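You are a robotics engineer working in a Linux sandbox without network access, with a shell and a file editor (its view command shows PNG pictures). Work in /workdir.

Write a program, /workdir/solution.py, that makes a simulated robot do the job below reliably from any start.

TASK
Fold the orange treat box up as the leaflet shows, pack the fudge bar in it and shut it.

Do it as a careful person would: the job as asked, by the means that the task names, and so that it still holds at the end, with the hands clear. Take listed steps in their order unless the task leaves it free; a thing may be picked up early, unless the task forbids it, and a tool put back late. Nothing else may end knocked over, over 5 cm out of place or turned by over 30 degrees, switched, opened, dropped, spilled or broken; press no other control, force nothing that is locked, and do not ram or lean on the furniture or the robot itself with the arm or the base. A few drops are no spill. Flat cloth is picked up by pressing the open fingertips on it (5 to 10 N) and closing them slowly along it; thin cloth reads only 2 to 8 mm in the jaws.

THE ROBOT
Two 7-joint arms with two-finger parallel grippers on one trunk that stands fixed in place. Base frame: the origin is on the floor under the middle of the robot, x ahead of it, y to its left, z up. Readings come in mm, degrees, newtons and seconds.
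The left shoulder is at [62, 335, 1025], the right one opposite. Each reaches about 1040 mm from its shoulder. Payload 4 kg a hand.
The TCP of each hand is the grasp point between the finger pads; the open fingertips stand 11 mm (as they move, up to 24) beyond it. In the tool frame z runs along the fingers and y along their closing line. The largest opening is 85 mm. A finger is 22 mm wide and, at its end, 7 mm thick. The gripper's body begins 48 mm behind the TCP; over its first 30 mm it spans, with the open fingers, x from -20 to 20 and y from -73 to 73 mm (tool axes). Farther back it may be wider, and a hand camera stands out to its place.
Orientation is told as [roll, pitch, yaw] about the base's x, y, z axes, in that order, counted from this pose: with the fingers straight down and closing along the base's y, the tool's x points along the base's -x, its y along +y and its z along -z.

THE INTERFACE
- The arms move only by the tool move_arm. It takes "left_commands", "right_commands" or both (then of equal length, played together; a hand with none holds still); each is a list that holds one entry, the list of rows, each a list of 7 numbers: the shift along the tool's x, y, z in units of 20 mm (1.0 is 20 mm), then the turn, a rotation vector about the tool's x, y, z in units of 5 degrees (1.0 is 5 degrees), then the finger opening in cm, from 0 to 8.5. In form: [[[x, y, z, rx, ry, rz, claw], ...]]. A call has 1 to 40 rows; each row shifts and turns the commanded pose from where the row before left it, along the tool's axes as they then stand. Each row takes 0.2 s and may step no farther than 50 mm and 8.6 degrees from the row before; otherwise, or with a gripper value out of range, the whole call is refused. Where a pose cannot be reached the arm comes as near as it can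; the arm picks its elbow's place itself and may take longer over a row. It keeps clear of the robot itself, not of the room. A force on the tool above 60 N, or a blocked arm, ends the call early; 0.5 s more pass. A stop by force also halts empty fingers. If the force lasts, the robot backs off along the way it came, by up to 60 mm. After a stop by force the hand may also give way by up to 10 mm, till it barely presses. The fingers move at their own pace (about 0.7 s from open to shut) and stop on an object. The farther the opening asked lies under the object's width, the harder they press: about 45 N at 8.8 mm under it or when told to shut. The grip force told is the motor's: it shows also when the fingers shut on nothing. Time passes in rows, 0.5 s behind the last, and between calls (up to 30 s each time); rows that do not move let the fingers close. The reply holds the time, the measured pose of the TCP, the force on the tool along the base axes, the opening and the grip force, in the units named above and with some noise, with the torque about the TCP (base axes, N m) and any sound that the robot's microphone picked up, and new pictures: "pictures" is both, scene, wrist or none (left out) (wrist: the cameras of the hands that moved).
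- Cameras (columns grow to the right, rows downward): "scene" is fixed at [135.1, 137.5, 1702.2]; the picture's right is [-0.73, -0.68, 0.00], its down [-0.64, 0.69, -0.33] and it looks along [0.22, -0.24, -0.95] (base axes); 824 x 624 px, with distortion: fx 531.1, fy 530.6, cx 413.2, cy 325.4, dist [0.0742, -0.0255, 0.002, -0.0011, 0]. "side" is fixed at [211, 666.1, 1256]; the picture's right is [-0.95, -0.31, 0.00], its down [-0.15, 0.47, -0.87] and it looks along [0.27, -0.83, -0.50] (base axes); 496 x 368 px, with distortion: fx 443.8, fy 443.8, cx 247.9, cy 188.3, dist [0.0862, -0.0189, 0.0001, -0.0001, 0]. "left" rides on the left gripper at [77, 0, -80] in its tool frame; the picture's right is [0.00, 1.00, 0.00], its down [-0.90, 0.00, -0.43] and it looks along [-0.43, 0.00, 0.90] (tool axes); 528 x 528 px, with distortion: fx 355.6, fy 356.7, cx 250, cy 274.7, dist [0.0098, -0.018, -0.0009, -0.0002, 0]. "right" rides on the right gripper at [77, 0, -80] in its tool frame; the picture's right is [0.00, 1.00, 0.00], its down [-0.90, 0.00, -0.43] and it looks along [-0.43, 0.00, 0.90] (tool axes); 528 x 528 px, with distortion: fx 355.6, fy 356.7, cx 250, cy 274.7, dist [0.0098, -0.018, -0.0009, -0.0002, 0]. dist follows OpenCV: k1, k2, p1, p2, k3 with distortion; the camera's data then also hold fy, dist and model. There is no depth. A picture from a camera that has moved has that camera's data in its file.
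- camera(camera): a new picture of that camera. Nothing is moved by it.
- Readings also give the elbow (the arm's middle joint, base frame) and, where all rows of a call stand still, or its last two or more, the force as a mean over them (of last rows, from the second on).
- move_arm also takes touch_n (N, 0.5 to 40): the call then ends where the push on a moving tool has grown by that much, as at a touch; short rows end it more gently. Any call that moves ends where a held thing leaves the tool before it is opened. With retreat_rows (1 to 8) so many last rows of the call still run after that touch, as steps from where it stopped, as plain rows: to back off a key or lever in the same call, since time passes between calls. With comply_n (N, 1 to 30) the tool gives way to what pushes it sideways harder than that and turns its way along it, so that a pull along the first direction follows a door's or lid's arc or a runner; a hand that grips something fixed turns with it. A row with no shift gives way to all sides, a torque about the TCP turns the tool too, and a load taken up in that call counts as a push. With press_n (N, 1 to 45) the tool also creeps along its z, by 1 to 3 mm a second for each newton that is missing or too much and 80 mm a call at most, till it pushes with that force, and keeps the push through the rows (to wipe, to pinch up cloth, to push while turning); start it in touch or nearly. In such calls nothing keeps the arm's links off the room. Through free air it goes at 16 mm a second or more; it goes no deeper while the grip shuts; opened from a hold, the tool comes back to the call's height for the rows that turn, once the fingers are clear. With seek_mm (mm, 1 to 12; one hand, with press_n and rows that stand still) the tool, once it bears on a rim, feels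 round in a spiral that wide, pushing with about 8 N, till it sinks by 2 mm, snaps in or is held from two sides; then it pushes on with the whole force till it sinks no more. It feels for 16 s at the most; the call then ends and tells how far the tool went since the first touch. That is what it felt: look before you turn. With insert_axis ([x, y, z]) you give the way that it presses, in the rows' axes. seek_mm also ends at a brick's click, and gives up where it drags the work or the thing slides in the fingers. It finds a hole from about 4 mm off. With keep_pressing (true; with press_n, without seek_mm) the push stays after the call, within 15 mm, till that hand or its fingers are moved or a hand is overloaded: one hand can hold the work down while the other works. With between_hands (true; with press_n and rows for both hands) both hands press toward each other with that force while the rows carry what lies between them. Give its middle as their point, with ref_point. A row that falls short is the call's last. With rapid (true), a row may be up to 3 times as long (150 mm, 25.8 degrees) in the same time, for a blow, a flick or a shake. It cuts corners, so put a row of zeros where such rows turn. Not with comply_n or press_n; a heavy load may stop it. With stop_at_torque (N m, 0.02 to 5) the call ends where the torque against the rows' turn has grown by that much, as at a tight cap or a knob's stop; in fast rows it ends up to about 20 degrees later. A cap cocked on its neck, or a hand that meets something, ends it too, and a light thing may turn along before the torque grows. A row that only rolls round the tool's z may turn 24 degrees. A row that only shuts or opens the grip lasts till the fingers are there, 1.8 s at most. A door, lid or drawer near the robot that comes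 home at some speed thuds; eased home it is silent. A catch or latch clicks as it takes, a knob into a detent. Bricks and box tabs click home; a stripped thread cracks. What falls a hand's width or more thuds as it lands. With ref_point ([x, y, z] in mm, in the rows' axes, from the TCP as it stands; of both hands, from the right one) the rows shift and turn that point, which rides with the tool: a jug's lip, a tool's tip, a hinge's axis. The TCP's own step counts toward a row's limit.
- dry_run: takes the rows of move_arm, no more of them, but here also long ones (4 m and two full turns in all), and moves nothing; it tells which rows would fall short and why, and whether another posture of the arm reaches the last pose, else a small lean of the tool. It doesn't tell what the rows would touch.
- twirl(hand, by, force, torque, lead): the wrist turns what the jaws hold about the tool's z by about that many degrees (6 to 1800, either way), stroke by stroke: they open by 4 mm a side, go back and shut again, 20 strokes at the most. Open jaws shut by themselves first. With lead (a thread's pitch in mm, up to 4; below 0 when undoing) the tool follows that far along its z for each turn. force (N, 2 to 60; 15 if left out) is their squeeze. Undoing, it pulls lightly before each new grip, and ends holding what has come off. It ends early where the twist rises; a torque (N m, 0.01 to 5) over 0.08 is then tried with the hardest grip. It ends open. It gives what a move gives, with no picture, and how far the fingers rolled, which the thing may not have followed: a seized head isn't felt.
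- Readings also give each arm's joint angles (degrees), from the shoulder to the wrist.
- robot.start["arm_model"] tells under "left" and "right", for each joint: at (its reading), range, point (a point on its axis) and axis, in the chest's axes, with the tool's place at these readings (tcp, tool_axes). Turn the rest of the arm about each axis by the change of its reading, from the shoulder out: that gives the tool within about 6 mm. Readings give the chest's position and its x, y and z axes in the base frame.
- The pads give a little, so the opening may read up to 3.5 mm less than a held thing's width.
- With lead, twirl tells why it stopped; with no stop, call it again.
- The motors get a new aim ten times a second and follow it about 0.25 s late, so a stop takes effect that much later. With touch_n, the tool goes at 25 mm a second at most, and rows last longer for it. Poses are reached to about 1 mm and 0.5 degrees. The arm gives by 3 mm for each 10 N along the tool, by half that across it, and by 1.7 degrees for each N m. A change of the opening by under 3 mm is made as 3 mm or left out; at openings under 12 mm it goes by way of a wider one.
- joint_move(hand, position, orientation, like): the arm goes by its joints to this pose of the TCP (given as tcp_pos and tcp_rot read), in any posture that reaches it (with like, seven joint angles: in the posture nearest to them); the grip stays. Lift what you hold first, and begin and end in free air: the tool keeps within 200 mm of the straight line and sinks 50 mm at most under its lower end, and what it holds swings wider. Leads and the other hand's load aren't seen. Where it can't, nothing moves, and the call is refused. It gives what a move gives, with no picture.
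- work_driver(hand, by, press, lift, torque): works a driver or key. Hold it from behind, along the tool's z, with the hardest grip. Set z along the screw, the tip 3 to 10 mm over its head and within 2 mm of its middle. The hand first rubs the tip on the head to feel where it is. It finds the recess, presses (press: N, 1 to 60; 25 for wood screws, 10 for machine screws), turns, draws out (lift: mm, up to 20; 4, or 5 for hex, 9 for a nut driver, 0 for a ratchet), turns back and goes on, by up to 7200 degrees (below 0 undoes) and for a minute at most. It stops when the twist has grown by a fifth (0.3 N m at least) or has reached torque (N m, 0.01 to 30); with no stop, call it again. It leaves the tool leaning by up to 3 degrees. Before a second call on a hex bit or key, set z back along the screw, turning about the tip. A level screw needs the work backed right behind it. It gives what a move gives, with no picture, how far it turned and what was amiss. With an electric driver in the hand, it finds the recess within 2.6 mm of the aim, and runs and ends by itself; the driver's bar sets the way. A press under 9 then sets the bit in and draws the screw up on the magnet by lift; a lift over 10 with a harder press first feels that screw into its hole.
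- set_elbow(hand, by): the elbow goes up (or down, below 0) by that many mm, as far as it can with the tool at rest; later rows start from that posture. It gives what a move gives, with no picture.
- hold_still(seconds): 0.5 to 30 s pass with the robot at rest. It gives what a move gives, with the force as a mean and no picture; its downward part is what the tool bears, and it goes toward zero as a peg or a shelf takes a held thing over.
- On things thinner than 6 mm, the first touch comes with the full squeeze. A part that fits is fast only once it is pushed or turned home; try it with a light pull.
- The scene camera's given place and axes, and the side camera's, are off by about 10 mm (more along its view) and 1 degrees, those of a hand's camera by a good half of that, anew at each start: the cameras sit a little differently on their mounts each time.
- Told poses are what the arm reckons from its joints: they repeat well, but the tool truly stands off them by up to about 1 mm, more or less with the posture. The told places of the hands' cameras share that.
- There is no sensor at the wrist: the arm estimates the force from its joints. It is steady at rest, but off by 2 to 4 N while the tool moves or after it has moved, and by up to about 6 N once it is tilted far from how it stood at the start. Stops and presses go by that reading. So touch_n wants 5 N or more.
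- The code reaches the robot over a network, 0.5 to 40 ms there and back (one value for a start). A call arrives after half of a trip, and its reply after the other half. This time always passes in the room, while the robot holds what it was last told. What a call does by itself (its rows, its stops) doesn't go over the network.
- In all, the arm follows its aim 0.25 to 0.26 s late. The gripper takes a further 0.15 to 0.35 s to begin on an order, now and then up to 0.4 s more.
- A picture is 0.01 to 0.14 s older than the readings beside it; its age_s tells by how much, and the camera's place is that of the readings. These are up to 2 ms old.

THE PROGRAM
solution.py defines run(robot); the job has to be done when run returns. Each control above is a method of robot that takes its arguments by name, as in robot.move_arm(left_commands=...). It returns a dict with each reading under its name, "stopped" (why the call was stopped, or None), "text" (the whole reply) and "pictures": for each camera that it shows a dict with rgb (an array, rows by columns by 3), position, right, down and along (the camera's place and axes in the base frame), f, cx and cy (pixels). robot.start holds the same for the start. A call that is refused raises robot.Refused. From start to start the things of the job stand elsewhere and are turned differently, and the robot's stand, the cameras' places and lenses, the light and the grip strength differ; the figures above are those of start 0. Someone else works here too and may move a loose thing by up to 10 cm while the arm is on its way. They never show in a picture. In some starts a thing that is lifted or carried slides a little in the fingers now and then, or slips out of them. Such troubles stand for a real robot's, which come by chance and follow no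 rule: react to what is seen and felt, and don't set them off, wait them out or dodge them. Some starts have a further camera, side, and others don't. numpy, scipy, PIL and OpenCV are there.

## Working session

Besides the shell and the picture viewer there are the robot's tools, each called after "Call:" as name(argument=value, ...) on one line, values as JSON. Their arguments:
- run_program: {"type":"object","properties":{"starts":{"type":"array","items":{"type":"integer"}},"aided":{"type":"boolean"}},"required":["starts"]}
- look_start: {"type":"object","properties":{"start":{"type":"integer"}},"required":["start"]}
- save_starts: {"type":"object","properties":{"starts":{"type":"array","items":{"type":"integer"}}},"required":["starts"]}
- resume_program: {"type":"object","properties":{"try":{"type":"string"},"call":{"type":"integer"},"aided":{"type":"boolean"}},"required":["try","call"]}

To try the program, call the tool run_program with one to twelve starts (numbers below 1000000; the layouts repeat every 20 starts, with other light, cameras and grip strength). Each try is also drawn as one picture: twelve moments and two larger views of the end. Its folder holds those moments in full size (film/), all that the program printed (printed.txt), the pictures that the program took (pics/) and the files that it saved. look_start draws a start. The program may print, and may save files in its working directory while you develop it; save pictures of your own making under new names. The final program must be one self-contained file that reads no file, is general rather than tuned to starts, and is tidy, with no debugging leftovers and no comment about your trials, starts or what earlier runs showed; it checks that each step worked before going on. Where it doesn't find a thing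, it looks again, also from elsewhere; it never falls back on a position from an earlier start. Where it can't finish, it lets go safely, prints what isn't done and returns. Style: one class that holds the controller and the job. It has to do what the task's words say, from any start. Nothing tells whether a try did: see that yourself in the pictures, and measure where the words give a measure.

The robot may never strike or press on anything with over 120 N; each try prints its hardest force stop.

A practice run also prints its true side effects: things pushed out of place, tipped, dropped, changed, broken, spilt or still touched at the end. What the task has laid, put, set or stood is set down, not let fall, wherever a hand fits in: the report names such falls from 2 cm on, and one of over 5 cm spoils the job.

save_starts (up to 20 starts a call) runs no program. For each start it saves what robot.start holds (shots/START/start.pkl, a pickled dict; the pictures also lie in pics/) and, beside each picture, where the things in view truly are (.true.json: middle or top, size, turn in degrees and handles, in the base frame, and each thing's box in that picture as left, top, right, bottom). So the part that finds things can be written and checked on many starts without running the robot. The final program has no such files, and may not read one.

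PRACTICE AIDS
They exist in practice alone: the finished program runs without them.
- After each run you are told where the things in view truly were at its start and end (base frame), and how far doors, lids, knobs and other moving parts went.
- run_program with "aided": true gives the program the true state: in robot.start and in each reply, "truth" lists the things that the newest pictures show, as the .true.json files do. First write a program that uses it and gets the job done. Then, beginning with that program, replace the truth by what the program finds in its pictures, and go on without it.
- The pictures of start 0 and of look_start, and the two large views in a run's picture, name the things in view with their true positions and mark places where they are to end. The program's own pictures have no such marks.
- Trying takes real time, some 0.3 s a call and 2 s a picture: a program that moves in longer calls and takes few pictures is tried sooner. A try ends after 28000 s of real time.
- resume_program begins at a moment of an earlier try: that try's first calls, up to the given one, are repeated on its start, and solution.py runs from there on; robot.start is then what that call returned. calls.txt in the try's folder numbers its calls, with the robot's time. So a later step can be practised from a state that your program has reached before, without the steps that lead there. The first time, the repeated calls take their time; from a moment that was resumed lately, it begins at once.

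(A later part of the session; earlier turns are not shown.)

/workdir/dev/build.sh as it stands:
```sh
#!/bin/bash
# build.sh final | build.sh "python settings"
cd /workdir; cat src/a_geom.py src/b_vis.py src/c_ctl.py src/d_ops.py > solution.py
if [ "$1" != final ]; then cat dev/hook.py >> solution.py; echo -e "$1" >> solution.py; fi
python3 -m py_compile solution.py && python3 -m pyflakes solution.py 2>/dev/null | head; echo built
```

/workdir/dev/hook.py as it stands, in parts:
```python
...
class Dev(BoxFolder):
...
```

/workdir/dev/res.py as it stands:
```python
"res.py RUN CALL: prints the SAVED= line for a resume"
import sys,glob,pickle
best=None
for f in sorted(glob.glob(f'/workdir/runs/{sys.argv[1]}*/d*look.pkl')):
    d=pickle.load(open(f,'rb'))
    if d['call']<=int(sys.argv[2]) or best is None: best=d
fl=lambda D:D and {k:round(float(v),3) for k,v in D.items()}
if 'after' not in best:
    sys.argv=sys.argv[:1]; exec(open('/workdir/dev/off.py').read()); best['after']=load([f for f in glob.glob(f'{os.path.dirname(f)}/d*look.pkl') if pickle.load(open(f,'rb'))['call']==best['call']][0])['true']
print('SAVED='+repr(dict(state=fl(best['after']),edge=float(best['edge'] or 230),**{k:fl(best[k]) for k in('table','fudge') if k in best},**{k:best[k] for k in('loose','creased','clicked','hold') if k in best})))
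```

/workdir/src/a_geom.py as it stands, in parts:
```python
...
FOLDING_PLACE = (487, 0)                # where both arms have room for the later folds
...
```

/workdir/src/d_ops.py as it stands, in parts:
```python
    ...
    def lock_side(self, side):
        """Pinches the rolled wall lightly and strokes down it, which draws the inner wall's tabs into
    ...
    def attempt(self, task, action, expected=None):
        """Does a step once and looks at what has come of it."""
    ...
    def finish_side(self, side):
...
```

```bash
cd /workdir && cat src/c_ctl.py
```

```text
class BoxFolder:
    """The controller and the job. A step that goes wrong raises RuntimeError."""

    def __init__(self, robot):
        self.robot, self.reply = robot, robot.start
        self.aim = {hand: vec(0, 0, 0, 0, 0, 0, 85) for hand in HAND.values()}
        self.state = dict.fromkeys([*HINGES, *MOUNT[LEFT], *MOUNT[RIGHT]], 0.0)
        self.state.update(x=400.0, y=0.0, z=740.0, yaw=SQUARE)      # first guesses, to be measured
        self.table = dict.fromkeys(HAND.values(), self.state['z'])  # its height as each arm reckons it
        self.edge = None            # x of the table's near edge
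        self.bare = None            # map of the free table
        self.fudge = None           # its x, y, z and yaw
        self.hold = None            # the opening at which the fingers hold it gently
        self.place = None           # where the box is to stand for the next steps
        self.white = {}             # the table's colour in each camera
        self.views = []
        self.doubted = vec(0, 0, 0)   # the box's place when a picture last seemed to belie it
        self.calibrated = False
        self.clicks = 0             # heard so far
        self.creased = set()        # the sides that are ready to be rolled over
        self.clicked = set()        # the sides whose tabs have clicked home
        self.loose = HINGES         # the hinges that no lock holds
        self.tries = collections.Counter()
        self.task = 'finding the box and the fudge bar'
        self.read_aims()

    # ------------------------------------------------------------------------------- moving

    def measured(self, hand):
        """The pose in which the hand stands, with the yaw and opening in keeping with its aim."""
        pose = self.aim[hand].copy()
        axes = Rotation.from_euler('xyz', self.reply[hand + '_tcp_rot'], degrees=True).as_matrix() @ FINGERS_DOWN
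        sideways = max(np.hypot(*axes[:2, 2]), 1e-9)
        pose[3:5] = -axes[:2, 2] / sideways * bearing(-axes[2, 2], sideways)
        upright = rotation(pose[4], -pose[3], 0) @ axes @ FINGERS_DOWN
        pose[5] += wrap(bearing(*upright[:2, 0]) - pose[5])
        pose[:3] = self.reply[hand + '_tcp_pos'] + axes[:, 2] * tip_length(pose[6])
        return pose

    def read_aims(self):
        self.aim = {hand: self.measured(hand) for hand in self.aim}

    def force(self, hand):
        return np.array(self.reply[hand + '_wrist_force'], float)

    def table_pose(self, hand, point, lean=(0, 0), yaw=0, opening=0):
        """A pose from a point of the base frame whose z counts from the table."""
        point = vec(point[0], point[1], point[2] + self.table[hand])
        easy = easy_yaw(hand, point)
        return vec(*point, *lean, easy + wrap(yaw - easy), opening)

    def pose(self, hand, point, lean=(0, 0), spin=0, opening=0, tool_point=(0, 0, 0), box=None):
        """The pose that has a point of the tool, counted from between the fingertips, at a point of
        the box frame. At spin 0 the camera is toward the box's front, at 90 toward its right."""
        box = box or self.state
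        axes = rotation(0, 0, box['yaw'])
        pose = self.table_pose(hand, axes @ vec(*point) + (box['x'], box['y'], 0), axes[:2, :2] @ vec(*lean),
                               spin + box['yaw'] - SQUARE, opening)
        pose[:3] -= tool_axes(pose) @ vec(*tool_point)
        return pose

    def move(self, left=(), right=(), step=35, turn=8, carrying=False, **options):
        """Leads the hands through lists of poses, in rows of at most step and turn. Card that slides
        from the fingers is no reason to stop. Tells whether a touch ended the move."""
        paths = {hand: list(path) for hand, path in ((LEFT, left), (RIGHT, right)) if len(path)}
        tracks = {hand: [self.aim[hand]] for hand in paths}
        for k in range(max(map(len, paths.values()))):
            legs = {hand: (tracks[hand][-1], path[min(k, len(path) - 1)]) for hand, path in paths.items()}
            count = max(max(1, np.linalg.norm(b[:3] - a[:3]) / step, np.linalg.norm(tcp(b) - tcp(a)) / 48,
                            (np.linalg.norm(b[3:5] - a[3:5]) + abs(b[5] - a[5])) / turn) for a, b in legs.values())
            for hand, (a, b) in legs.items():
                tracks[hand] += list(np.linspace(a, b, int(np.ceil(count)) + 1)[1:])
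        total = len(next(iter(tracks.values()))) - 1
        for first in range(0, total, 40):
            last = min(first + 40, total)
            rows = {hand + '_commands': [[row(*track[k:k + 2]) for k in range(first, last)]]
                    for hand, track in tracks.items()}
            self.reply = self.robot.move_arm(**rows, **options)
            self.clicks += self.reply['text'].count('click')
            stopped, short = self.reply['stopped'], 'out of reach' in self.reply['text']
            if not stopped and not short:
                self.aim.update({hand: track[last] for hand, track in tracks.items()})
                continue
            number = re.search(r'row (\d+)', self.reply['text'])
            reached = min(first + int(number.group(1)), last) if number else last
            rest = {hand: tracks[hand][reached:] if hand in tracks else [aim] for hand, aim in self.aim.items()}
            self.aim.update({hand: rest[hand][0] for hand in rest})
            self.aim.update({hand: self.measured(hand) for hand in (rest if stopped else tracks)})
            if stopped and 'held thing' in stopped and not carrying:
                return self.move(**rest, step=step, turn=turn, **options)
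            if stopped and 'touch_n' in options:
                return True
            raise RuntimeError(stopped or 'a pose is out of reach')
        return False

    def go(self, hand, *poses, **options):
        return self.move(**{hand: poses}, **options)

    def approach(self, **paths):
        """Turns the hands where they are and brings them over the box."""
        self.move(**{hand: [np.r_[self.aim[hand][:5], path[0][5:]]] for hand, path in paths.items()})
        self.move(**paths)
        self.check_box(list(paths))

    def check_pinch(self, *hands, widest=6):
        """Waits till the shut fingers press firmly, and makes sure that there is card between them."""
        for hand in hands:
            for _ in range(3):
                if self.reply[hand + '_grasp_force'] < 20:
                    self.go(hand, *[self.aim[hand]] * 2)
            if not 1.5 < self.reply[hand + '_width'] < widest:
                raise RuntimeError('the fingers have missed the card')

    def take_posture(self, hand, pose):
        """Goes by the joints into the standard posture at a pose in free air."""
        last_joint = (easy_yaw(hand, pose) - pose[5]) * (1 if hand == LEFT else -1)
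        orientation = Rotation.from_matrix(tool_axes(pose) @ FINGERS_DOWN).as_euler('xyz', degrees=True)
        self.reply = self.robot.joint_move(hand=hand, position=tcp(pose).tolist(), orientation=orientation.tolist(),
                                           like=POSTURE + [float(last_joint)])
        self.aim[hand] = pose
        if self.reply['stopped']:
            self.read_aims()
            raise RuntimeError(self.reply['stopped'])

    def lookouts(self, x, y, apart=130, height=270):
        """The poses from which the hands' cameras look at a spot from its left and right."""
        return {hand: self.table_pose(hand, (x, y - side * apart, height), (0, -side * 12), side * 90, 85)
                for side, hand in HAND.items()}

    def withdraw(self, poses):
        """Lifts both hands and brings them to these poses."""
        paths = {}
        for hand, pose in poses.items():
            lifted = self.aim[hand].copy()
            lifted[2] = max(lifted[2], self.table[hand] + 150)
            paths[hand] = [lifted, np.r_[pose[:5], lifted[5], pose[6]]]
        try:
            self.move(**paths)
        except RuntimeError:
            if min(aim[2] for aim in self.aim.values()) < self.state['z'] + 140:
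                raise
        for hand, pose in poses.items():
            self.take_posture(hand, pose)

    def let_go(self):
        """Opens the fingers a little and draws each hand back along them."""
        for hand in sorted(self.aim, key=lambda hand: -self.aim[hand][2]):
            pose = self.measured(hand)
            if pose[2] < self.table[hand] + 200:
                pose[2] += 3
                pose[6] = min(85, self.reply[hand + '_width'] + 16)
                away = np.r_[pose[:3] - tool_axes(pose)[:, 2] * 50 + (0, 0, 30), pose[3:]]
                try:
                    self.go(hand, *[pose] * 4, away, step=15)
                except (RuntimeError, self.robot.Refused):
                    pass

    def feel_table(self, poses):
        """Lowers the shut fingertips from these poses till they find the table."""
        def at(height):
            return {hand: [np.r_[pose[:2], self.table[hand] + height, pose[3:]]] for hand, pose in poses.items()}

        self.move(**at(20))
        if not self.move(**at(-25), step=3, touch_n=7):
            raise RuntimeError('the table is not where it was seen')
        self.gauge_table(*poses)
        self.state['z'] = np.mean(list(self.table.values()))
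        self.move(**at(40))

    def gauge_table(self, *hands):
        """Presses fingertips that are all but on the table down on it, and notes its height. An arm
        reckons that a little differently in each posture."""
        self.move(**{hand: [raised(self.aim[hand], -4)] for hand in hands}, step=2)
        for hand in hands:
            pose = self.measured(hand)
            self.table[hand] = pose[2] - (pose[6] / 2 + FINGERTIP) * abs(tool_axes(pose)[2, 1])

    # ------------------------------------------------------------------------------ looking

    def photograph(self, hands=(LEFT, RIGHT)):
        pictures = {hand: self.robot.camera(camera=hand)['pictures'][hand] for hand in hands}
        return [read_picture(hand, picture, self.white.setdefault(hand, table_colour(picture)))
                for hand, picture in pictures.items()]

    def box_has_moved(self, hands):
        return misfit(self.photograph(hands), self.state) > 0.11

    def check_box(self, hands):
        """Makes sure that the box is still where it was seen, unless a full look has just borne that out."""
        place = vec(self.state['x'], self.state['y'], self.state['yaw'])
        if np.linalg.norm(place - self.doubted) > 6 and self.box_has_moved(hands):
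            self.doubted = place
            raise RuntimeError('the box is not where it was seen')
        self.doubted = vec(0, 0, 0)

    def survey(self):
        """Finds the blank, the fudge bar and the free table."""
        height = self.state['z'] + 340
        self.move(**{hand: [np.r_[aim[:2], max(aim[2], height), aim[3:]]] for hand, aim in self.aim.items()})
        poses = self.lookouts(400, 0, 320, 340)
        for hand in sorted(poses, key=lambda hand: np.linalg.norm(poses[hand][:2] - self.aim[hand][:2])):
            self.take_posture(hand, poses[hand])
        views = self.photograph()
        for x, y in ((330, -80), (540, -80), (400, 100), (400, -220)):
            self.withdraw(self.lookouts(x, y, 130, 320))
            views += self.photograph()
            if self.find_blank(views, z=10):
                break
        else:
            raise RuntimeError('the flat box is nowhere to be seen')
        self.table = dict.fromkeys(self.table, self.state['z'])
        self.views = views
        seen = map_table(views, self.state)
        blank = footprint(box_solids(self.state))
        lines = abs(MAP_Y) < 300
        top = np.median(np.maximum(seen['blue'], 0.6 * blank)[lines], axis=0)
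        self.edge = MAP_X[3 + np.convolve(np.minimum(top, 0.8), [1] * 4 + [-1] * 4, 'valid')[:80].argmax()] + CELL / 2
        self.find_fudge()
        movable = cv2.dilate(blank | footprint(fudge_solids(self.fudge)), np.ones((11, 11), np.uint8))
        self.bare = (((seen['blue'] > 0.5) & (seen['card'] < 0.2) | (movable > 0)) & (MAP_X > self.edge)
                     & (MAP_X < self.edge + WORK_DEPTH)).astype(np.uint8)
        room = cv2.distanceTransform(self.bare & (1 - movable), cv2.DIST_L2, 3) * CELL
        spots = {}
        for side, hand in HAND.items():
            lines, columns = np.nonzero((room > 25) & (side * (MAP_Y[:, None] + 70) < -100) & (MAP_X > 360))
            best = np.hypot(MAP_X[columns] - 420, MAP_Y[lines] + 70 + side * 120).argmin()
            spots[hand] = self.table_pose(hand, (MAP_X[columns[best]], MAP_Y[lines[best]], 150), yaw=side * 90)
        self.move(**{hand: [pose] for hand, pose in spots.items()})
        self.feel_table(spots)
        self.look()

    def find_blank(self, views, **spread):
        """Looks for the flat blank all over the table, and roughly fits the cameras' mounts to it."""
        seen = map_table(views, self.state)
        score, place = match_outline(seen['card'] - seen['light'], box_solids, self.state, range(-180, 180, 5))
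        state, share = fit(views, {**self.state, **place}, dict(MOUNT_SPREAD, x=20, y=20, yaw=8, **spread),
                           (14, 10, 6, 4, 3, 3))
        found = score > 1 and share > 0.6
        if found:
            self.state = state
        return found

    def calibrate(self):
        """Fits the cameras' mounts to pictures of the flat blank, taken with the hands turned
        every way."""
        views = list(self.views)
        x, y = np.clip(np.vstack(box_solids(self.state)).mean(0)[:2], (380, -140), (460, -30))
        for turn in (100, 200):
            self.move(**{hand: [self.table_pose(
                hand, (x - 60 * sin(turn), y - side * 135, 290),
                (-10 * sin(turn), -side * 5), side * (90 + turn), 85)] for side, hand in HAND.items()})
            views += self.photograph()
        state, share = fit(views, self.state, dict(MOUNT_SPREAD, x=10, y=10, yaw=3), (16, 12, 9, 6, 4, 3, 2, 2))
        self.calibrated = share > 0.75
        if self.calibrated:
            self.state = state

    def look(self, expected=None):
        """Takes the hands out of the way and finds how the box stands. Expected holds the angles
        that the last step should have left."""
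        for back, height in ((20, 270), (50, 330), (-10, 270)):
            self.withdraw(self.lookouts(min(self.state['x'] - back, 540), np.clip(self.state['y'], -170, 100),
                                        height=height))
            self.views = self.photograph()
            if not self.calibrated:
                self.find_blank(self.views)
                return
            state, share = self.estimate(expected or {})
            if share > 0.7:
                break
            self.state = {**self.state, **{key: state[key] for key in PLACE}}
        else:
            raise RuntimeError('the box cannot be made out; it may have tipped over')
        self.state = state
        if self.tuck_is_in():           # only from behind does a small gap under the lid show
            self.go(LEFT, self.pose(LEFT, (-20, 95, 160), (0, 0), 180, 85))
            self.views += self.photograph([LEFT])
            self.state = search(self.views, {**self.state, 'lid': 91}, box_solids, 'card',
                                [{'lid': range(60, 91)}], inertia=100)

    def estimate(self, expected):
        """Fits the box's place and hinges to the last pictures, searching more widely if the outline
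        does not fit. Gives the state and the share of the outline that fits."""
        def around(state, reach, count, *keys):
            return {key: state[key] + np.linspace(-reach, reach, count) for key in keys}

        def sweeps(hinges):
            pairs = [(PANELS[hinge][0], hinge) for hinge in hinges if PANELS[hinge][0] in hinges and 'ear' not in hinge]
            return [*(dict.fromkeys(pair, range(0, 110, 12)) for pair in pairs),
                    *({hinge: range(-20, 125, 5)} for hinge in hinges)]

        def settle(state, grids, inertia):
            state = search(self.views, state, box_solids, 'card', grids, 2, inertia)
            return fit(self.views, state, {'x': 5, 'y': 5, 'yaw': 2, **{
                hinge: 6 if hinge in bent or abs(state[hinge]) > 2.5 else 0.1 for hinge in self.loose}})

        expected = {hinge: angle for hinge, angle in expected.items() if hinge in self.loose}
        guess = {**self.state, **expected}
        bent = [hinge for hinge in self.loose if hinge in expected or abs(guess[hinge]) > 8]
        state, _ = settle(guess, [*sweeps(expected), around(guess, 12, 7, 'x', 'y'), around(guess, 6, 7, 'yaw')], 8)
        state, share = settle(state, sweeps(bent), 2)
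        if share < 0.8:
            for reach in (120, 40, 15):
                guess = search(self.views, guess, box_solids, 'card', [
                    around(guess, reach, 9, 'x', 'y'), around(guess, reach / 2.5, 11, 'yaw'), *sweeps(expected)], 4, 3)
            state, share = max((state, share), settle(state, sweeps(self.loose), 4), settle(guess, sweeps(bent), 4),
                               key=lambda result: result[1])
        return state, share

    def spot_fudge(self, views, level=None):
        """Where the pictures show the fudge bar, or None. One picture needs the level of its underside."""
        state = dict(self.state, z=level or self.state['z'])
        seen = map_table(views, state, FUDGE[2] - 4)
        score, place = match_outline(seen['fudge'], fudge_solids, state, range(-90, 90, 15))
        if score < 0.2:
            return None
        state.update(place)
        may_lean = not level and np.hypot(*(state[key] - self.state[key] for key in 'xy')) < 130
        levels = [{'z': state['z'] + vec(0, 15, 25, 35, 45)}] if may_lean else []
        for reach in (12, 6, 3, 2):
            grids = [{key: state[key] + np.linspace(-reach, reach, 7)} for key in PLACE]
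            state = search(views, state, fudge_solids, 'fudge', grids, 1)
            state = search(views, dict(state, z=level or self.state['z']), fudge_solids, 'fudge', levels, 1, 25)
        return {key: state[key] for key in (*PLACE, 'z')}

    def find_fudge(self):
        """Finds the fudge bar in the last pictures, or else from other places."""
        views = self.views
        for x, y in ((400, 130), (560, 100), (330, 0), (520, -150), (None, None)):
            self.fudge = self.spot_fudge(views)
            if self.fudge:
                return
            if x is None:
                raise RuntimeError('the fudge bar is nowhere to be seen')
            self.withdraw(self.lookouts(x, y, 170, 330))
            views = self.photograph()
```

```bash
cd /workdir && cat dev/L; cat dev/S; dev/L "roll_side|lock_side|locking|let_go" 084_start42 170 | cut -c1-200 | head -90
```

```text
#!/bin/bash
# L [pattern] [run] : show log lines
d=$(ls -d /workdir/runs/${2:-}* | sort -V | tail -1); echo $d
grep -E "${1:-^[^.]}" $d/log.txt | grep -vE '^\. [0-9]+ [a-z_]+:[0-9]+ (L |R |L R ) ?\| *$' | sed -E 's/  +/ /g; s/; the commanded pose.*//; s/np.float64//g' | cut -c1-${3:-220}
#!/bin/bash
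# S RUN : short health summary of a batch
cd /workdir; for d in runs/$1_start*; do echo "== $d"; 
grep -E "PRINT|HOVER|REFUSED|NOT FOUND" $d/log.txt | grep -v "packed and shut" | cut -c1-170
grep -E "^LOOK" $d/log.txt | sed -E 's/.*\[([a-z][a-z ]+)\].*/\1/' | sort | uniq -c | awk '$1>1' | tr -s ' \n' ' '
echo -n " | T:" $(grep -E "^LOOK.*creasing the (left|right)" $d/log.txt | grep -oE " [lr]T=[0-9]+") " | grips:" $(grep -E "close_gently:5" $d/log.txt | grep -oE " w[0-9]+/[0-9]+") "| carry:" $(grep -E "park_fudge:15|pack_fudge:14" $d/log.txt | grep -oE " w[0-9]+/[0-9]+") "| qmin" $(grep -oE " q0\.[0-9]+" $d/log.txt | grep -v q0.00 | sort | head -1) "| clicks at" $(grep click $d/log.txt | awk '{print $3}') "| gauge" $(grep GAUGE $d/log.txt | cut -c7-) "| stops" $(awk '$1=="." {k=$2" "$3; if (k==p && $2>0) printf "%s; ", $3; p=k}' $d/log.txt); echo; done
/workdir/runs/084_start42
. 256 roll_side:26 L e[-1 1 2] | 
. 257 roll_side:27 L e[0 2 5] F[0 1 7] | 
. 258 roll_side:30 L e[0 2 2] F[1 2 3] | 
. 259 roll_side:30 L e[0 2 2] | 
. 260 roll_side:35 R F[-1 3 3] | 
. 261 roll_side:36 R F[0 3 3] | 
. 264 roll_side:38 L e[1 1 2] F[0 2 5] R w16/9 | 
. 264 roll_side:38 R w16/9 | 
. 265 lock_side:19 R w10/22 | 
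. 266 lock_side:22 R e[0 1 12] F[2 -3 23] w10/15 | heard: click, click
. 268 lock_side:26 R e[-2 0 13] F[3 -3 24] | 
LOOK 274 t677 [locking the right wall] TRUE 491 1 -90 t0 F=89 B=86 rbe=89 rO=89 rT=89 rI=90 ERR [-1.1 -0. 0.2] q0.97
. 280 roll_side:21 R e[-1 0 7] F[1 -3 14] | 
. 281 roll_side:35 L r e[-1 0 7] F[1 -2 14] | 
. 282 roll_side:36 L r e[-1 0 7] F[1 -2 14] | 
. 283 roll_side:37 L r e[-1 0 7] F[1 -2 14] | 
. 284 roll_side:38 L F[0 2 5] w16/9 r e[-1 0 7] F[1 -2 13] | 
. 285 lock_side:19 L e[2 0 1] F[1 1 5] w13/22 r e[-1 0 7] F[1 -2 13] | 
PRINT While locking the left wall: the inner wall has not rolled over.
LOOK 292 t732 [locking the left wall] TRUE 486 57 -89 t0 lO=50 lI=56 ERR [-1.1 -0.7 -0.3] lbe-35 lI-14 q0.88
. 374 roll_side:21 R e[-1 0 8] F[0 -3 15] | 
. 375 roll_side:35 L r e[-1 0 8] F[-1 -3 14] | 
. 376 roll_side:36 L w38/1 r e[-1 0 8] F[-1 -3 14] | 
. 377 roll_side:37 L r e[-1 0 8] F[-1 -2 15] | 
. 379 roll_side:38 L w16/9 R e[-1 0 7] F[1 -2 16] | 
. 379 roll_side:38 L w16/9 r e[-1 0 7] F[1 -2 16] | 
. 380 lock_side:19 L w9/14 r e[-2 0 7] F[0 -2 16] | 
. 381 lock_side:22 L e[0 1 14] F[-5 -4 25] w9/18 r e[-2 0 7] F[0 -1 16] | heard: click, click
. 382 lock_side:23 L r e[-2 0 7] F[0 -2 16] | 
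. 383 lock_side:26 L e[2 0 13] F[-2 -4 25] r e[-2 0 7] F[0 -1 16] | 
LOOK 389 t938 [locking the left wall] TRUE 489 -0 -90 t0 lbe=89 lO=89 lT=92 lI=87 ERR [-1.1 -0.3 -0.3] q0.95
```

```bash
cd /workdir && dev/L "LOOK|PRINT|HOVER|^\. (28[3-9]|29[0-9]) " 084_start42 260 | tail -32; ls runs/084_start42 | head -20; ls runs/084_start42/pics | wc -l; ls runs/084_start42/pics | sed -n 60,130p | tr '\n' ' '; sed -n 280,296p runs/084_start42/calls.txt | cut -c1-200
```

```text
/workdir/runs/084_start42
LOOK 20 t45 [finding the box and the fudge bar] TRUE 418 -176 -68 t0 ERR [-1.2 3.4 0.3] q0.00
LOOK 31 t75 [gauging the cameras] TRUE 418 -176 -68 t0 ERR [-0.8 -0.3 0.4] q0.99
LOOK 63 t118 [setting the fudge bar aside] TRUE 418 -176 -68 t0 ERR [-0.8 -0.3 0.4] q0.98
LOOK 76 t143 [turning the blank] TRUE 368 -70 -90 t0 ERR [-0.6 -0.5 0.1] q1.00
LOOK 92 t191 [creasing the back wall] TRUE 369 -70 -90 t0 B=17 ERR [-0.9 -0.5 0.3] q0.97
LOOK 106 t235 [creasing the front wall] TRUE 369 -70 -90 t0 F=16 ERR [-0.7 -0.6 0.2] q0.97
LOOK 120 t280 [raising the front wall] TRUE 369 -70 -90 t0 F=69 ERR [-0.9 -0.6 -0.1] q0.97
LOOK 135 t331 [raising the back wall] TRUE 369 -70 -90 t0 B=65 ERR [-0.4 -0.4 0.1] q0.96
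LOOK 146 t359 [sliding the box] TRUE 487 1 -90 t0 B=55 ERR [-0.7 -0.3 -0.2] q0.95
LOOK 164 t401 [folding the right ears in] TRUE 489 1 -89 t0 F=53 B=47 rfe=88 rbe=80 ERR [-0.3 -0.1 -0.3] q0.94
LOOK 182 t444 [folding the left ears in] TRUE 491 2 -90 t0 lfe=88 lbe=83 ERR [-0.4 -0.7 -0. ] q0.95
LOOK 198 t484 [curling the right wall] TRUE 491 1 -90 t0 rI=46 ERR [-0.5 -0.3 -0. ] q0.92
LOOK 216 t532 [creasing the right wall] TRUE 491 1 -90 t0 rO=31 rT=45 rI=20 ERR [-0.5 -0.6 -0. ] q0.88
LOOK 232 t571 [curling the left wall] TRUE 491 1 -90 t0 lI=48 ERR [-0.4 -0.5 -0. ] q0.88
LOOK 250 t618 [creasing the left wall] TRUE 492 1 -90 t0 lO=30 lT=45 lI=20 ERR [-0.8 -0.4 -0.1] q0.92
LOOK 274 t677 [locking the right wall] TRUE 491 1 -90 t0 F=89 B=86 rbe=89 rO=89 rT=89 rI=90 ERR [-1.1 -0. 0.2] q0.97
. 283 roll_side:37 L r e[-1 0 7] F[1 -2 14] | 
. 284 roll_side:38 L F[0 2 5] w16/9 r e[-1 0 7] F[1 -2 13] | 
. 285 lock_side:19 L e[2 0 1] F[1 1 5] w13/22 r e[-1 0 7] F[1 -2 13] | 
PRINT While locking the left wall: the inner wall has not rolled over.
LOOK 292 t732 [locking the left wall] TRUE 486 57 -89 t0 lO=50 lI=56 ERR [-1.1 -0.7 -0.3] lbe-35 lI-14 q0.88
LOOK 339 t799 [setting the fudge bar aside] TRUE 486 57 -89 t0 ERR [-1. -0.3 -0.4] lbe-26 q0.92
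LOOK 350 t826 [sliding the box] TRUE 488 -0 -90 t0 ERR [-1. -0.1 -0.2] lfe-13 lbe-25 q0.94
LOOK 368 t877 [creasing the left wall] TRUE 488 -0 -90 t0 lO=25 lT=50 lI=-1 rT=85 rI=94 ERR [-1.9 -0.2 -0.2] lid-4 lfe-13 lbe-25 q0.88
LOOK 389 t938 [locking the left wall] TRUE 489 -0 -90 t0 lbe=89 lO=89 lT=92 lI=87 ERR [-1.1 -0.3 -0.3] q0.95
LOOK 423 t993 [packing the fudge bar] TRUE 488 0 -90 t0 ERR [-1.3 -0.4 -0.2] q0.97
LOOK 444 t1041 [folding the wings in] TRUE 489 -1 -90 t0 lid=59 lw=88 rw=88 ERR [-2. -0.7 0.1] q0.96
LOOK 458 t1081 [creasing the tuck flap] TRUE 491 -0 -90 t0 lid=66 tk=21 ERR [-1.3 -0.5 -0. ] q0.95
LOOK 478 t1134 [shutting the lid] TRUE 490 1 -90 t0 lid=92 tk=88 ERR [-1. -0.7 -0. ] q0.96
PRINT The box is folded, packed and shut.
calls.txt
d001_fudge.pkl
d002_look.pkl
d003_look.pkl
d004_fudge.pkl
d005_fudge.pkl
d006_fudge.pkl
d007_fudge.pkl
d008_fudge.pkl
d009_look.pkl
d010_look.pkl
d011_look.pkl
d012_look.pkl
d013_look.pkl
d014_look.pkl
d015_look.pkl
d016_look.pkl
d017_look.pkl
d018_look.pkl
d019_look.pkl
228
115_right.png 119_left.json 119_left.png 120_right.json 120_right.png 131_left.json 131_left.png 132_right.json 132_right.png 136_left.json 136_left.png 137_right.json 137_right.png 148_left.json 148_left.png 149_right.json 149_right.png 153_left.json 153_left.png 154_right.json 154_right.png 166_left.json 166_left.png 167_right.json 167_right.png 170_left.json 170_left.png 178_left.json 178_left.png 179_right.json 179_right.png 182_left.json 182_left.png 183_right.json 183_right.png 198_left.json 198_left.png 199_right.json 199_right.png 202_right.json 202_right.png 203_left.json 203_left.png 218_left.json 218_left.png 219_right.json 219_right.png 222_left.json 222_left.png 223_right.json 223_right.png 235_left.json 235_left.png 236_right.json 236_right.png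 240_left.json 240_left.png 241_right.json 241_right.png 255_left.json 255_left.png 256_right.json 256_right.png 259_right.json 259_right.png 260_left.json 260_left.png 272_left.json 272_left.png 273_right.json 273_right.png 280 689.6 s move_arm
281 690.9 s move_arm
282 694.0 s move_arm
283 696.8 s move_arm
284 699.7 s move_arm
285 701.3 s move_arm
286 703.8 s move_arm
287 706.4 s move_arm
288 708.1 s move_arm
289 720.0 s joint_move
290 732.0 s joint_move
291 732.1 s camera
292 732.1 s camera
293 736.1 s move_arm
294 737.4 s joint_move
295 738.7 s joint_move
296 741.8 s move_arm
```

```bash
cd /workdir && cat dev/x.sh; cat dev/x.py; cat dev/hook.py
```

```text
#!/bin/bash
# x.sh RUN CALL : build with dev/x.py as the experiment, resuming there
cd /workdir; dev/build.sh "$(python3 dev/res.py $1 $2)" >/dev/null; cat dev/x.py >> solution.py; python3 -m py_compile solution.py && echo built
LIVE=True
def work(s):
    s.place=FOLDING_PLACE
    s.look({})
    s.prepare_side(-1)
Dev.work=work


# ======================================================================= dev hook
import json,sys,time,pickle
np.set_printoptions(precision=1,suppress=True,linewidth=200)
_log=open('log.txt','w')
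def log(*a): _log.write(' '.join(str(x) for x in a)+'\n'); _log.flush()
TN={'front':'front wall','back':'back wall','lid':'lid','tuck':'tuck flap'}; AB={'front':'F','back':'B','lid':'lid','tuck':'tk'}
for _h in(LEFT,RIGHT):
    for _a,_b,_c in(('front ear','front ear','fe'),('back ear','back ear','be'),('outer','outer wall','O'),('top','wall top','T'),('inner','inner wall','I'),('wing','lid wing','w')):
        TN[f'{_h} {_a}']=f'{_h} {_b}'; AB[f'{_h} {_a}']=_h[0]+_c
class Spy:
    def __init__(s,r): s.r=r; s.start=r.start; s.Refused=r.Refused; s.n=0; s.T={}; s.seen={}; s.t=0; s.note(r.start)
    def note(s,rep):
        s.seen={t['name']:t for t in rep.get('truth') or []}; s.T.update(s.seen); s.t=rep.get('time',s.t)
    def __getattr__(s,name):
        def f(**k):
            try: rep=getattr(s.r,name)(**k)
            except s.Refused as e: log('REFUSED',name,str(e)[:200]); raise
            s.n+=1; s.note(rep); return rep
        return f
def true_state(T,st):
    b=T['orange treat box']; A=[(0,0)]; Q=[b['centre'][:2]]
    for k,v in {'front wall':(0,-52.5),'back wall':(0,52.5),'left outer wall':(-88.2,0),'right outer wall':(88.2,0)}.items():
        if 'orange treat box '+k in T: A.append(v); Q.append(T['orange treat box '+k]['pivot'][:2])
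    A=np.array(A,float); Q=np.array(Q,float); yaw=b['yaw']
    if len(A)>3:
        a=A-A.mean(0); q=Q-Q.mean(0); y2=bearing((a*q).sum(),(a[:,0]*q[:,1]-a[:,1]*q[:,0]).sum()); yaw+=np.clip(wrap(y2-yaw),-.5,.5)
    c=(Q-A@rotation(0,0,yaw)[:2,:2].T).mean(0); out=dict(st,x=c[0],y=c[1],yaw=yaw)
    for h in HINGES:
        if 'orange treat box '+TN[h] in T: out[h]=T['orange treat box '+TN[h]]['now']
    return out
class Dev(BoxFolder):
    def __init__(s,robot):
        s.spy=Spy(robot); super().__init__(s.spy); s.k=0; s.after=None; s.lastf=s.laste=None; s.last={}; s.shown={}; s.fresh={}
    def caller(s):
        f=sys._getframe(2)
        while f.f_code.co_name in('go','move','carry','approach','_faulty'): f=f.f_back
        return f'{f.f_code.co_name}:{f.f_lineno-f.f_code.co_firstlineno}'
    def angles(s,T):
        b=T.get('orange treat box')
        if not b: return ''
        d=rotation(0,0,s.state['yaw']).T@(vec(*b['centre'])-(s.state['x'],s.state['y'],740))
        dy=wrap(b['yaw']-s.state['yaw']); out=f"box[{d[0]:.0f} {d[1]:.0f} {d[2]:.0f}] {dy:.0f} t{b['tilt']} " if max(abs(d[0]),abs(d[1]),abs(d[2]-1.4),abs(dy),b['tilt'])>2.2 else ''
        for h in HINGES:
            t=T.get('orange treat box '+TN[h])
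            if t and (abs(t['now']-s.shown.get(h,0))>2.5 or h in FINE): s.shown[h]=t['now']; out+=f"{AB[h]}={t['now']:.{1 if h in FINE else 0}f} "
        return out
    def move(s,left=(),right=(),**k):
        tag=s.caller()
        if tag.split(':')[0] in PICS: k['pictures']='wrist' if PICS[tag.split(':')[0]] else 'both'
        try: return super().move(left,right,**k)
        finally:
            out=f'. {s.spy.n} {tag} '; Rb=rotation(0,0,s.state['yaw']).T
            for h,p in((LEFT,left),(RIGHT,right)):
                F=Rb@s.force(h); e=Rb@(s.measured(h)-s.aim[h])[:3]; j=vec(*s.reply[h+'_joint angles'])
                if len(p) or np.linalg.norm(F)>6:
                    out+=f"{h[0].upper() if len(p) else h[0]}"+(f" e{np.round(e).astype(int)}" if np.linalg.norm(e)>2 else '')+(f" F{np.round(F).astype(int)}" if np.linalg.norm(F)>4 else '')+(f" w{s.reply[h+'_width']:.0f}/{s.reply[h+'_grasp_force']:.0f}" if s.reply[h+'_grasp_force']>1 and s.reply[h+'_width']>1.5 else '')+(f' J{np.round(j).astype(int)}' if (np.abs(j)>vec(165,118,165,140,165,111,168)).any() else '')+' '
            extra=[l for l in s.reply['text'].split('\n') if l and not any(l.startswith(x) for x in('time','left_','right_','chest','left joints allow','right joints allow'))]
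            log(out.replace('[ ','[').replace('  ',' '),'|',s.angles(s.spy.seen) if 'pictures' in k or LIVE else '',*extra)
    def save(s,kind,views,**k):
        s.k+=1
        pickle.dump(dict(kind=kind,task=s.task,call=s.spy.n,state=dict(s.state),truth=dict(s.spy.T),fresh=s.fresh,aim=dict(s.aim),edge=s.edge,table=dict(s.table),fudge=s.fudge,loose=s.loose,after=dict(s.after or s.state),creased=set(s.creased),clicked=set(s.clicked),hold=s.hold,place=s.place,bare=s.bare,white=s.white,views=[dict({a:v[a] for a in('hand','position','right','down','along','f','fy','cx','cy','dist')},n=v['n']) for v in views],**k),open(f'd{s.k:03d}_{kind}.pkl','wb'))
    def photograph(s,hands=(LEFT,RIGHT)):
        V=[]; s.fresh={}
        for h in hands:
            V+=super().photograph([h]); V[-1]['n']=s.spy.n; s.fresh.update(s.spy.seen)
        return V
    def box_has_moved(s,hands):
        V=s.photograph(hands); m=misfit(V,s.state)
        if HOVER or m>0.08: s.save('hover',V)
        b=s.fresh.get('orange treat box')
        if m>0.08 or b and np.hypot(b['centre'][0]-s.state['x'],b['centre'][1]-s.state['y'])>4: log('   HOVER misfit',round(m,2),b and b['centre'])
        return m>0.11
    def survey(s):
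        super().survey(); log('survey edge',s.edge,'table',{h:round(z,1) for h,z in s.table.items()})
    def calibrate(s):
        super().calibrate(); log('calib',s.calibrated,*[vec(*[s.state[k] for k in MOUNT[h]]) for h in MOUNT])
    def estimate(s,e):
        st,s.share=super().estimate(e); return st,s.share
    def spot_fudge(s,views,level=None):
        f=super().spot_fudge(views,level); t=s.fresh.get('fudge bar'); (len(views)==1 or not level) and s.save('fudge',views,level=level)
        if t and f:
            e=vec(f['x']-t['centre'][0],f['y']-t['centre'][1],f['z']+11-t['centre'][2],wrap(f['yaw']-t['yaw'],180))
            if len(views)==1: log('. 0 follow',e)
            if abs(e).max()>(4 if len(views)==1 else 9) and s.laste!=(t['centre'],len(views)) or t['centre']!=s.lastf: log('   fudge true',t['centre'],t['yaw'],'t',t['tilt'],'err',e,len(views)); s.laste=(t['centre'],len(views))
            s.lastf=t['centre']
        elif t and s.laste!=t['centre']: s.laste=t['centre']; log('   fudge NOT FOUND',t['centre'])
        elif f and not s.spy.T and len(views)==1: log('. 0 follow est',vec(*f.values()))
        if USE_TRUTH and t and t['centre'][2]>752: return dict(x=t['centre'][0],y=t['centre'][1],z=740,yaw=t['yaw'])
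        return f
    def look(s,expected=None):
        old=dict(s.state); super().look(expected); new=s.after=s.state; s.state=old; s.save('look',s.views,expected=expected or {}); s.state=new; s.after=None
        est=s.state; txt=''
        if 'orange treat box' in s.fresh:
            tr=true_state({**s.spy.T,**s.fresh},est); tr.update({k:v for k,v in true_state(s.fresh,est).items() if k in('x','y','yaw')})
            txt=f"TRUE {tr['x']:.0f} {tr['y']:.0f} {tr['yaw']:.0f} t{s.fresh['orange treat box']['tilt']} "+' '.join(f'{AB[h]}={tr[h]:.0f}' for h in HINGES if abs(tr[h]-s.last.get(h,0))>2.5); s.last=tr
            txt+=f" ERR {vec(est['x']-tr['x'],est['y']-tr['y'],wrap(est['yaw']-tr['yaw']))} "+' '.join(f'{AB[h]}{est[h]-tr[h]:+.0f}' for h in HINGES if abs(est[h]-tr[h])>(4 if h in('front','back','lid','tuck') else 10))
            if USE_TRUTH: s.state=tr
        else: txt=f"EST {est['x']:.0f} {est['y']:.0f} {est['yaw']:.0f} "+' '.join(f'{AB[h]}={est[h]:.0f}' for h in HINGES if abs(est[h])>2.5)
        log(f'LOOK {s.spy.n} t{s.spy.t:.0f} [{s.task}]',txt,f"q{getattr(s,'share',0):.2f}")
        if STOP and STOP(s): raise SystemExit
def print(*a): log('PRINT',*a); __builtins__['print'](*a) if isinstance(__builtins__,dict) else __builtins__.print(*a)
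def run(robot):
    d=Dev(robot)
    if SAVED:
        d.state.update(SAVED['state']); d.edge=SAVED['edge']; d.table=SAVED.get('table',{LEFT:740.,RIGHT:739.6}); d.fudge=SAVED.get('fudge'); d.calibrated=True; d.bare=np.uint8((MAP_X>d.edge)&(MAP_X<d.edge+400)&(abs(MAP_Y[:,None])<340)); d.__dict__.update({k:SAVED[k] for k in('loose','creased','clicked','hold') if k in SAVED})
        for h,k in((LEFT,1),(RIGHT,-1)):
            d.aim[h][6]=min(85,round(d.reply[h+'_width'])); d.aim[h][5]=easy_yaw(h,vec(*d.reply[h+'_tcp_pos']))-k*d.reply[h+'_joint angles'][6]
        d.read_aims()
    try: d.run()
    except SystemExit: pass
    log('END',d.task,d.spy.n,'calls')
SAVED=None; FINE=(); PICS={}; LIVE=False; HOVER=False; USE_TRUTH=False; STOP=None
FAULTS=[]
_move=Dev.move
def _faulty(s,left=(),right=(),**k):
    f=sys._getframe(1)
    while f.f_code.co_name in('go','move','carry','approach','_faulty'): f=f.f_back
    tag=f'{f.f_code.co_name}:{f.f_lineno-f.f_code.co_firstlineno}'
    r=_move(s,left,right,**k)
    if FAULTS and FAULTS[0]==tag: FAULTS.pop(0); raise RuntimeError('INJECTED '+tag)
    return r
Dev.move=_faulty
def _gauge(s,*hands):
    old=dict(s.table); BoxFolder.gauge_table(s,*hands); log('GAUGE',*[f'{h[0]}{s.table[h]-old[h]:+.1f}={s.table[h]-740:+.1f}/{s.force(h)[2]:.0f}N' for h in hands])
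Dev.gauge_table=_gauge
```

```bash
cd /workdir && grep -nE "^\. (28[0-9]|29[0-2]) " runs/084_start42/log.txt | cut -c1-250; ls runs/084_start42/pics | grep -E "^(27|28|29).*png" | tr '\n' ' '; cat dev/mont.py
```

```text
191:. 280 roll_side:21 R e[-1 0 7] F[1 -3 14]  | 
192:. 281 roll_side:35 L r e[-1 0 7] F[1 -2 14]  | 
193:. 282 roll_side:36 L r e[-1 0 7] F[1 -2 14]  | 
194:. 283 roll_side:37 L r e[-1 0 7] F[1 -2 14]  | 
195:. 284 roll_side:38 L F[0 2 5] w16/9 r e[-1 0 7] F[1 -2 13]  | 
196:. 285 lock_side:19 L e[2 0 1] F[1 1 5] w13/22 r e[-1 0 7] F[1 -2 13]  | 
198:. 286 let_go:9 R  | 
199:. 287 let_go:9 L  | 
200:. 288 withdraw:8 L R  | 
272_left.png 273_right.png 276_right.png 277_left.png 291_left.png 292_right.png 295_left.png 296_right.png import sys
from PIL import Image
# usage: mont.py out cols size file[:x0,y0,x1,y1] ...
out,cols,size=sys.argv[1],int(sys.argv[2]),int(sys.argv[3]); ims=[]
for a in sys.argv[4:]:
    f,_,c=a.partition(':'); im=Image.open(f).convert('RGB')
    if c: im=im.crop(tuple(map(int,c.split(','))))
    s=size/im.size[0]; ims.append(im.resize((size,int(im.size[1]*s)),Image.LANCZOS))
h=max(i.size[1] for i in ims); W=Image.new('RGB',(cols*size,h*((len(ims)+cols-1)//cols)))
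for j,i in enumerate(ims): W.paste(i,((j%cols)*size,(j//cols)*h))
W.save(out)
```

```bash
cd /workdir && P=runs/084_start42/pics; python3 dev/mont.py /tmp/m1.png 3 460 $P/272_left.png $P/273_right.png $P/277_left.png $P/291_left.png $P/292_right.png $P/276_right.png
```

```text
(no output)
```

View /tmp/m1.png

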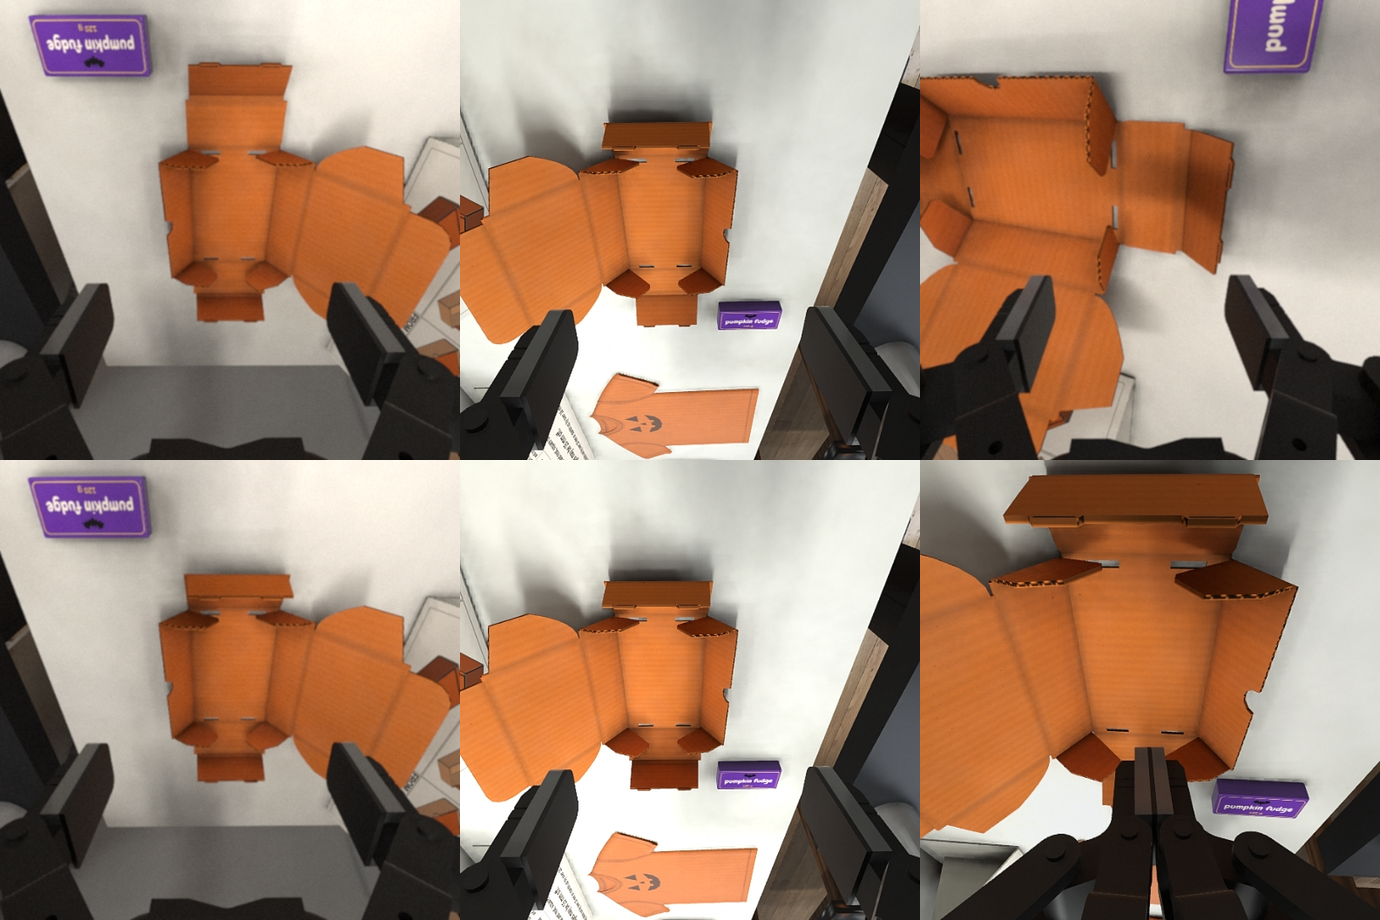

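```bash
cd /workdir && ls runs/084_start42/pics | grep -E "^(3[0-9]).*png" | tr '\n' ' '; grep -n "camera" runs/084_start42/calls.txt | awk '{print $1}' | cut -d: -f2 | tr '\n' ' ' | cut -c1-600; echo; ls runs/084_start42/pics | grep png | tr '\n' ' ' | cut -c1-1800
```

```text
317_left.png 318_right.png 321_right.png 322_left.png 336_left.png 337_right.png 343_left.png 345_left.png 347_left.png 349_left.png 385_left.png 386_right.png 389_left.png 396_left.png 397_right.png 4 5 9 10 19 20 22 23 25 26 30 31 37 39 41 43 62 63 66 67 75 76 79 80 91 92 95 96 105 106 109 110 119 120 123 124 134 135 138 145 146 149 150 163 164 167 168 181 182 185 186 197 198 201 202 215 216 219 220 231 232 235 236 249 250 253 254 273 274 277 278 291 292 298 300 302 304 338 339 342 349 350 353 354 367 368 371 372 388 389 395 397 399 401 415 422 423 426 427 443 444 447 448 457 458 461 462 475 476 478 

000_left.png 000_right.png 000_scene.png 000_side.png 006_left.png 007_right.png 012_left.png 013_right.png 024_left.png 025_right.png 028_left.png 029_right.png 031_left.png 032_right.png 039_left.png 040_right.png 048_left.png 050_left.png 052_left.png 054_left.png 078_left.png 079_right.png 083_left.png 084_right.png 094_left.png 095_right.png 099_left.png 100_right.png 114_left.png 115_right.png 119_left.png 120_right.png 131_left.png 132_right.png 136_left.png 137_right.png 148_left.png 149_right.png 153_left.png 154_right.png 166_left.png 167_right.png 170_left.png 178_left.png 179_right.png 182_left.png 183_right.png 198_left.png 199_right.png 202_right.png 203_left.png 218_left.png 219_right.png 222_left.png 223_right.png 235_left.png 236_right.png 240_left.png 241_right.png 255_left.png 256_right.png 259_right.png 260_left.png 272_left.png 273_right.png 276_right.png 277_left.png 291_left.png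 292_right.png 295_left.png 296_right.png 317_left.png 318_right.png 321_right.png 322_left.png 336_left.png 337_right.png 343_left.png 345_left.png 347_left.png 349_left.png 385_left.png 386_right.png 389_left.png 396_left.png 397_right.png 400_right.png 401_left.png 415_left.png 416_right.png 419_right.png 420_left.png 438_left.png 439_right.png 445_left.png 447_left.png 449_left.png 451_left.png 465_right.png 473_left.png 474_right.png 477_left.png 478_right.png 494_left.png 495_right.png 499_left.png 500_right.png 509_left.png 510_right.png 513_left.png 514_right.png 528_left.png 529_right.png 531_left.png 
```

```bash
cd /workdir && P=runs/084_start42/pics; python3 dev/mont.py /tmp/m1.png 3 460 $P/317_left.png $P/318_right.png $P/322_left.png $P/336_left.png $P/337_right.png $P/321_right.png
```

```text
(no output)
```

View /tmp/m1.png

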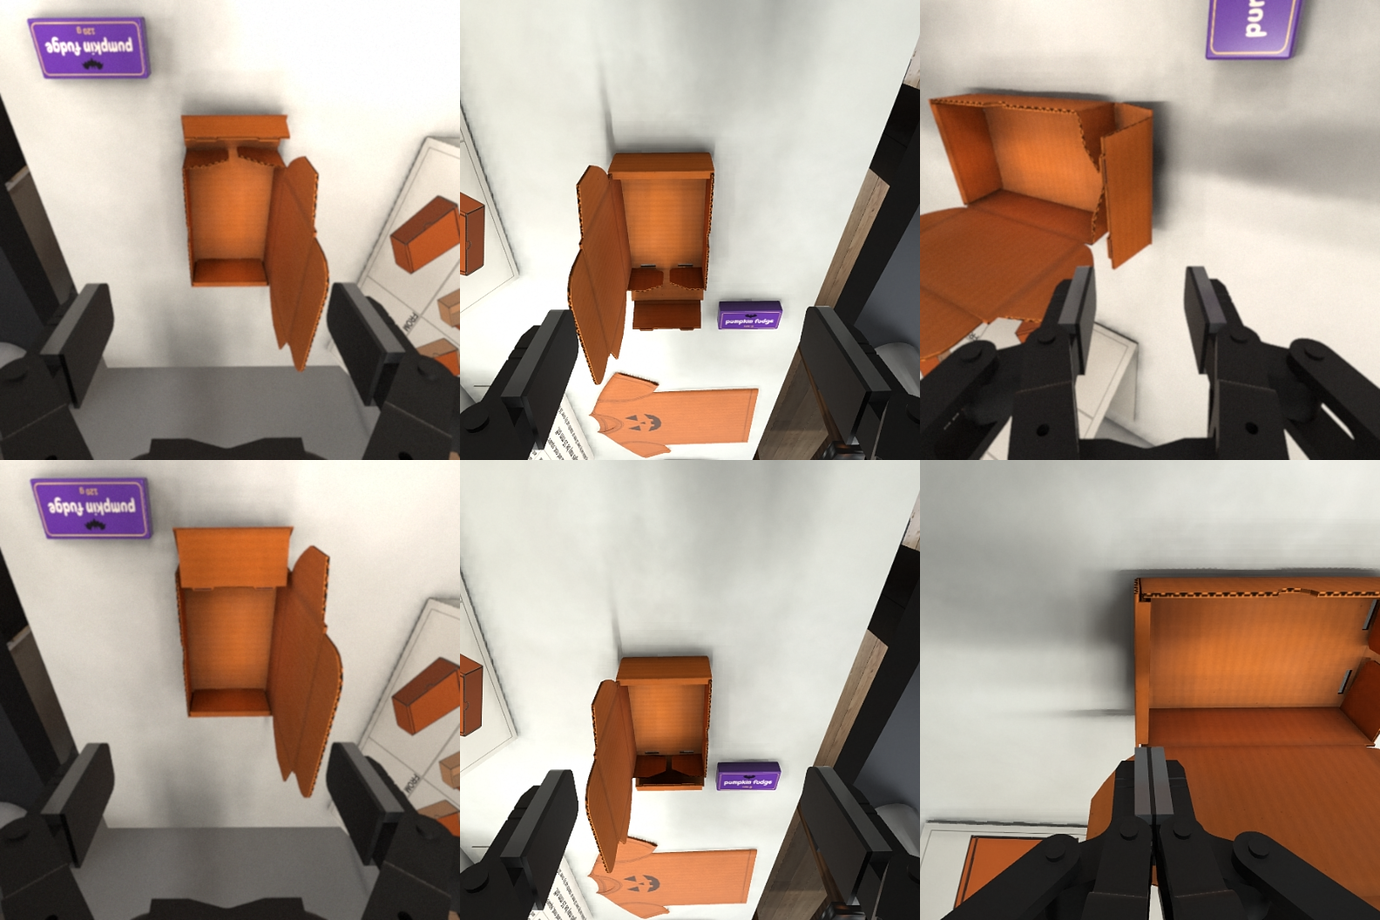

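```bash
cd /workdir && cat dev/res.py; cat > dev/x.py <<'EOF'
LIVE=True
FINE=('left outer','left top','left inner','left front ear','left back ear','front','back')
PICS={'lock_side':1,'let_go':1,'roll_side':1}
def work(s):
    s.place=FOLDING_PLACE
    s.creased={-1}; s.clicked={1}
    s.finish_side(1)
    s.attempt('locking the left wall', lambda: s.lock_side(-1), {})
Dev.work=work
EOF
dev/x.sh 084_start42 274
```

```text
"res.py RUN CALL: prints the SAVED= line for a resume"
import sys,glob,pickle
best=None
for f in sorted(glob.glob(f'/workdir/runs/{sys.argv[1]}*/d*look.pkl')):
    d=pickle.load(open(f,'rb'))
    if d['call']<=int(sys.argv[2]) or best is None: best=d
fl=lambda D:D and {k:round(float(v),3) for k,v in D.items()}
if 'after' not in best:
    sys.argv=sys.argv[:1]; exec(open('/workdir/dev/off.py').read()); best['after']=load([f for f in glob.glob(f'{os.path.dirname(f)}/d*look.pkl') if pickle.load(open(f,'rb'))['call']==best['call']][0])['true']
print('SAVED='+repr(dict(state=fl(best['after']),edge=float(best['edge'] or 230),**{k:fl(best[k]) for k in('table','fudge') if k in best},**{k:best[k] for k in('loose','creased','clicked','hold') if k in best})))
built
```

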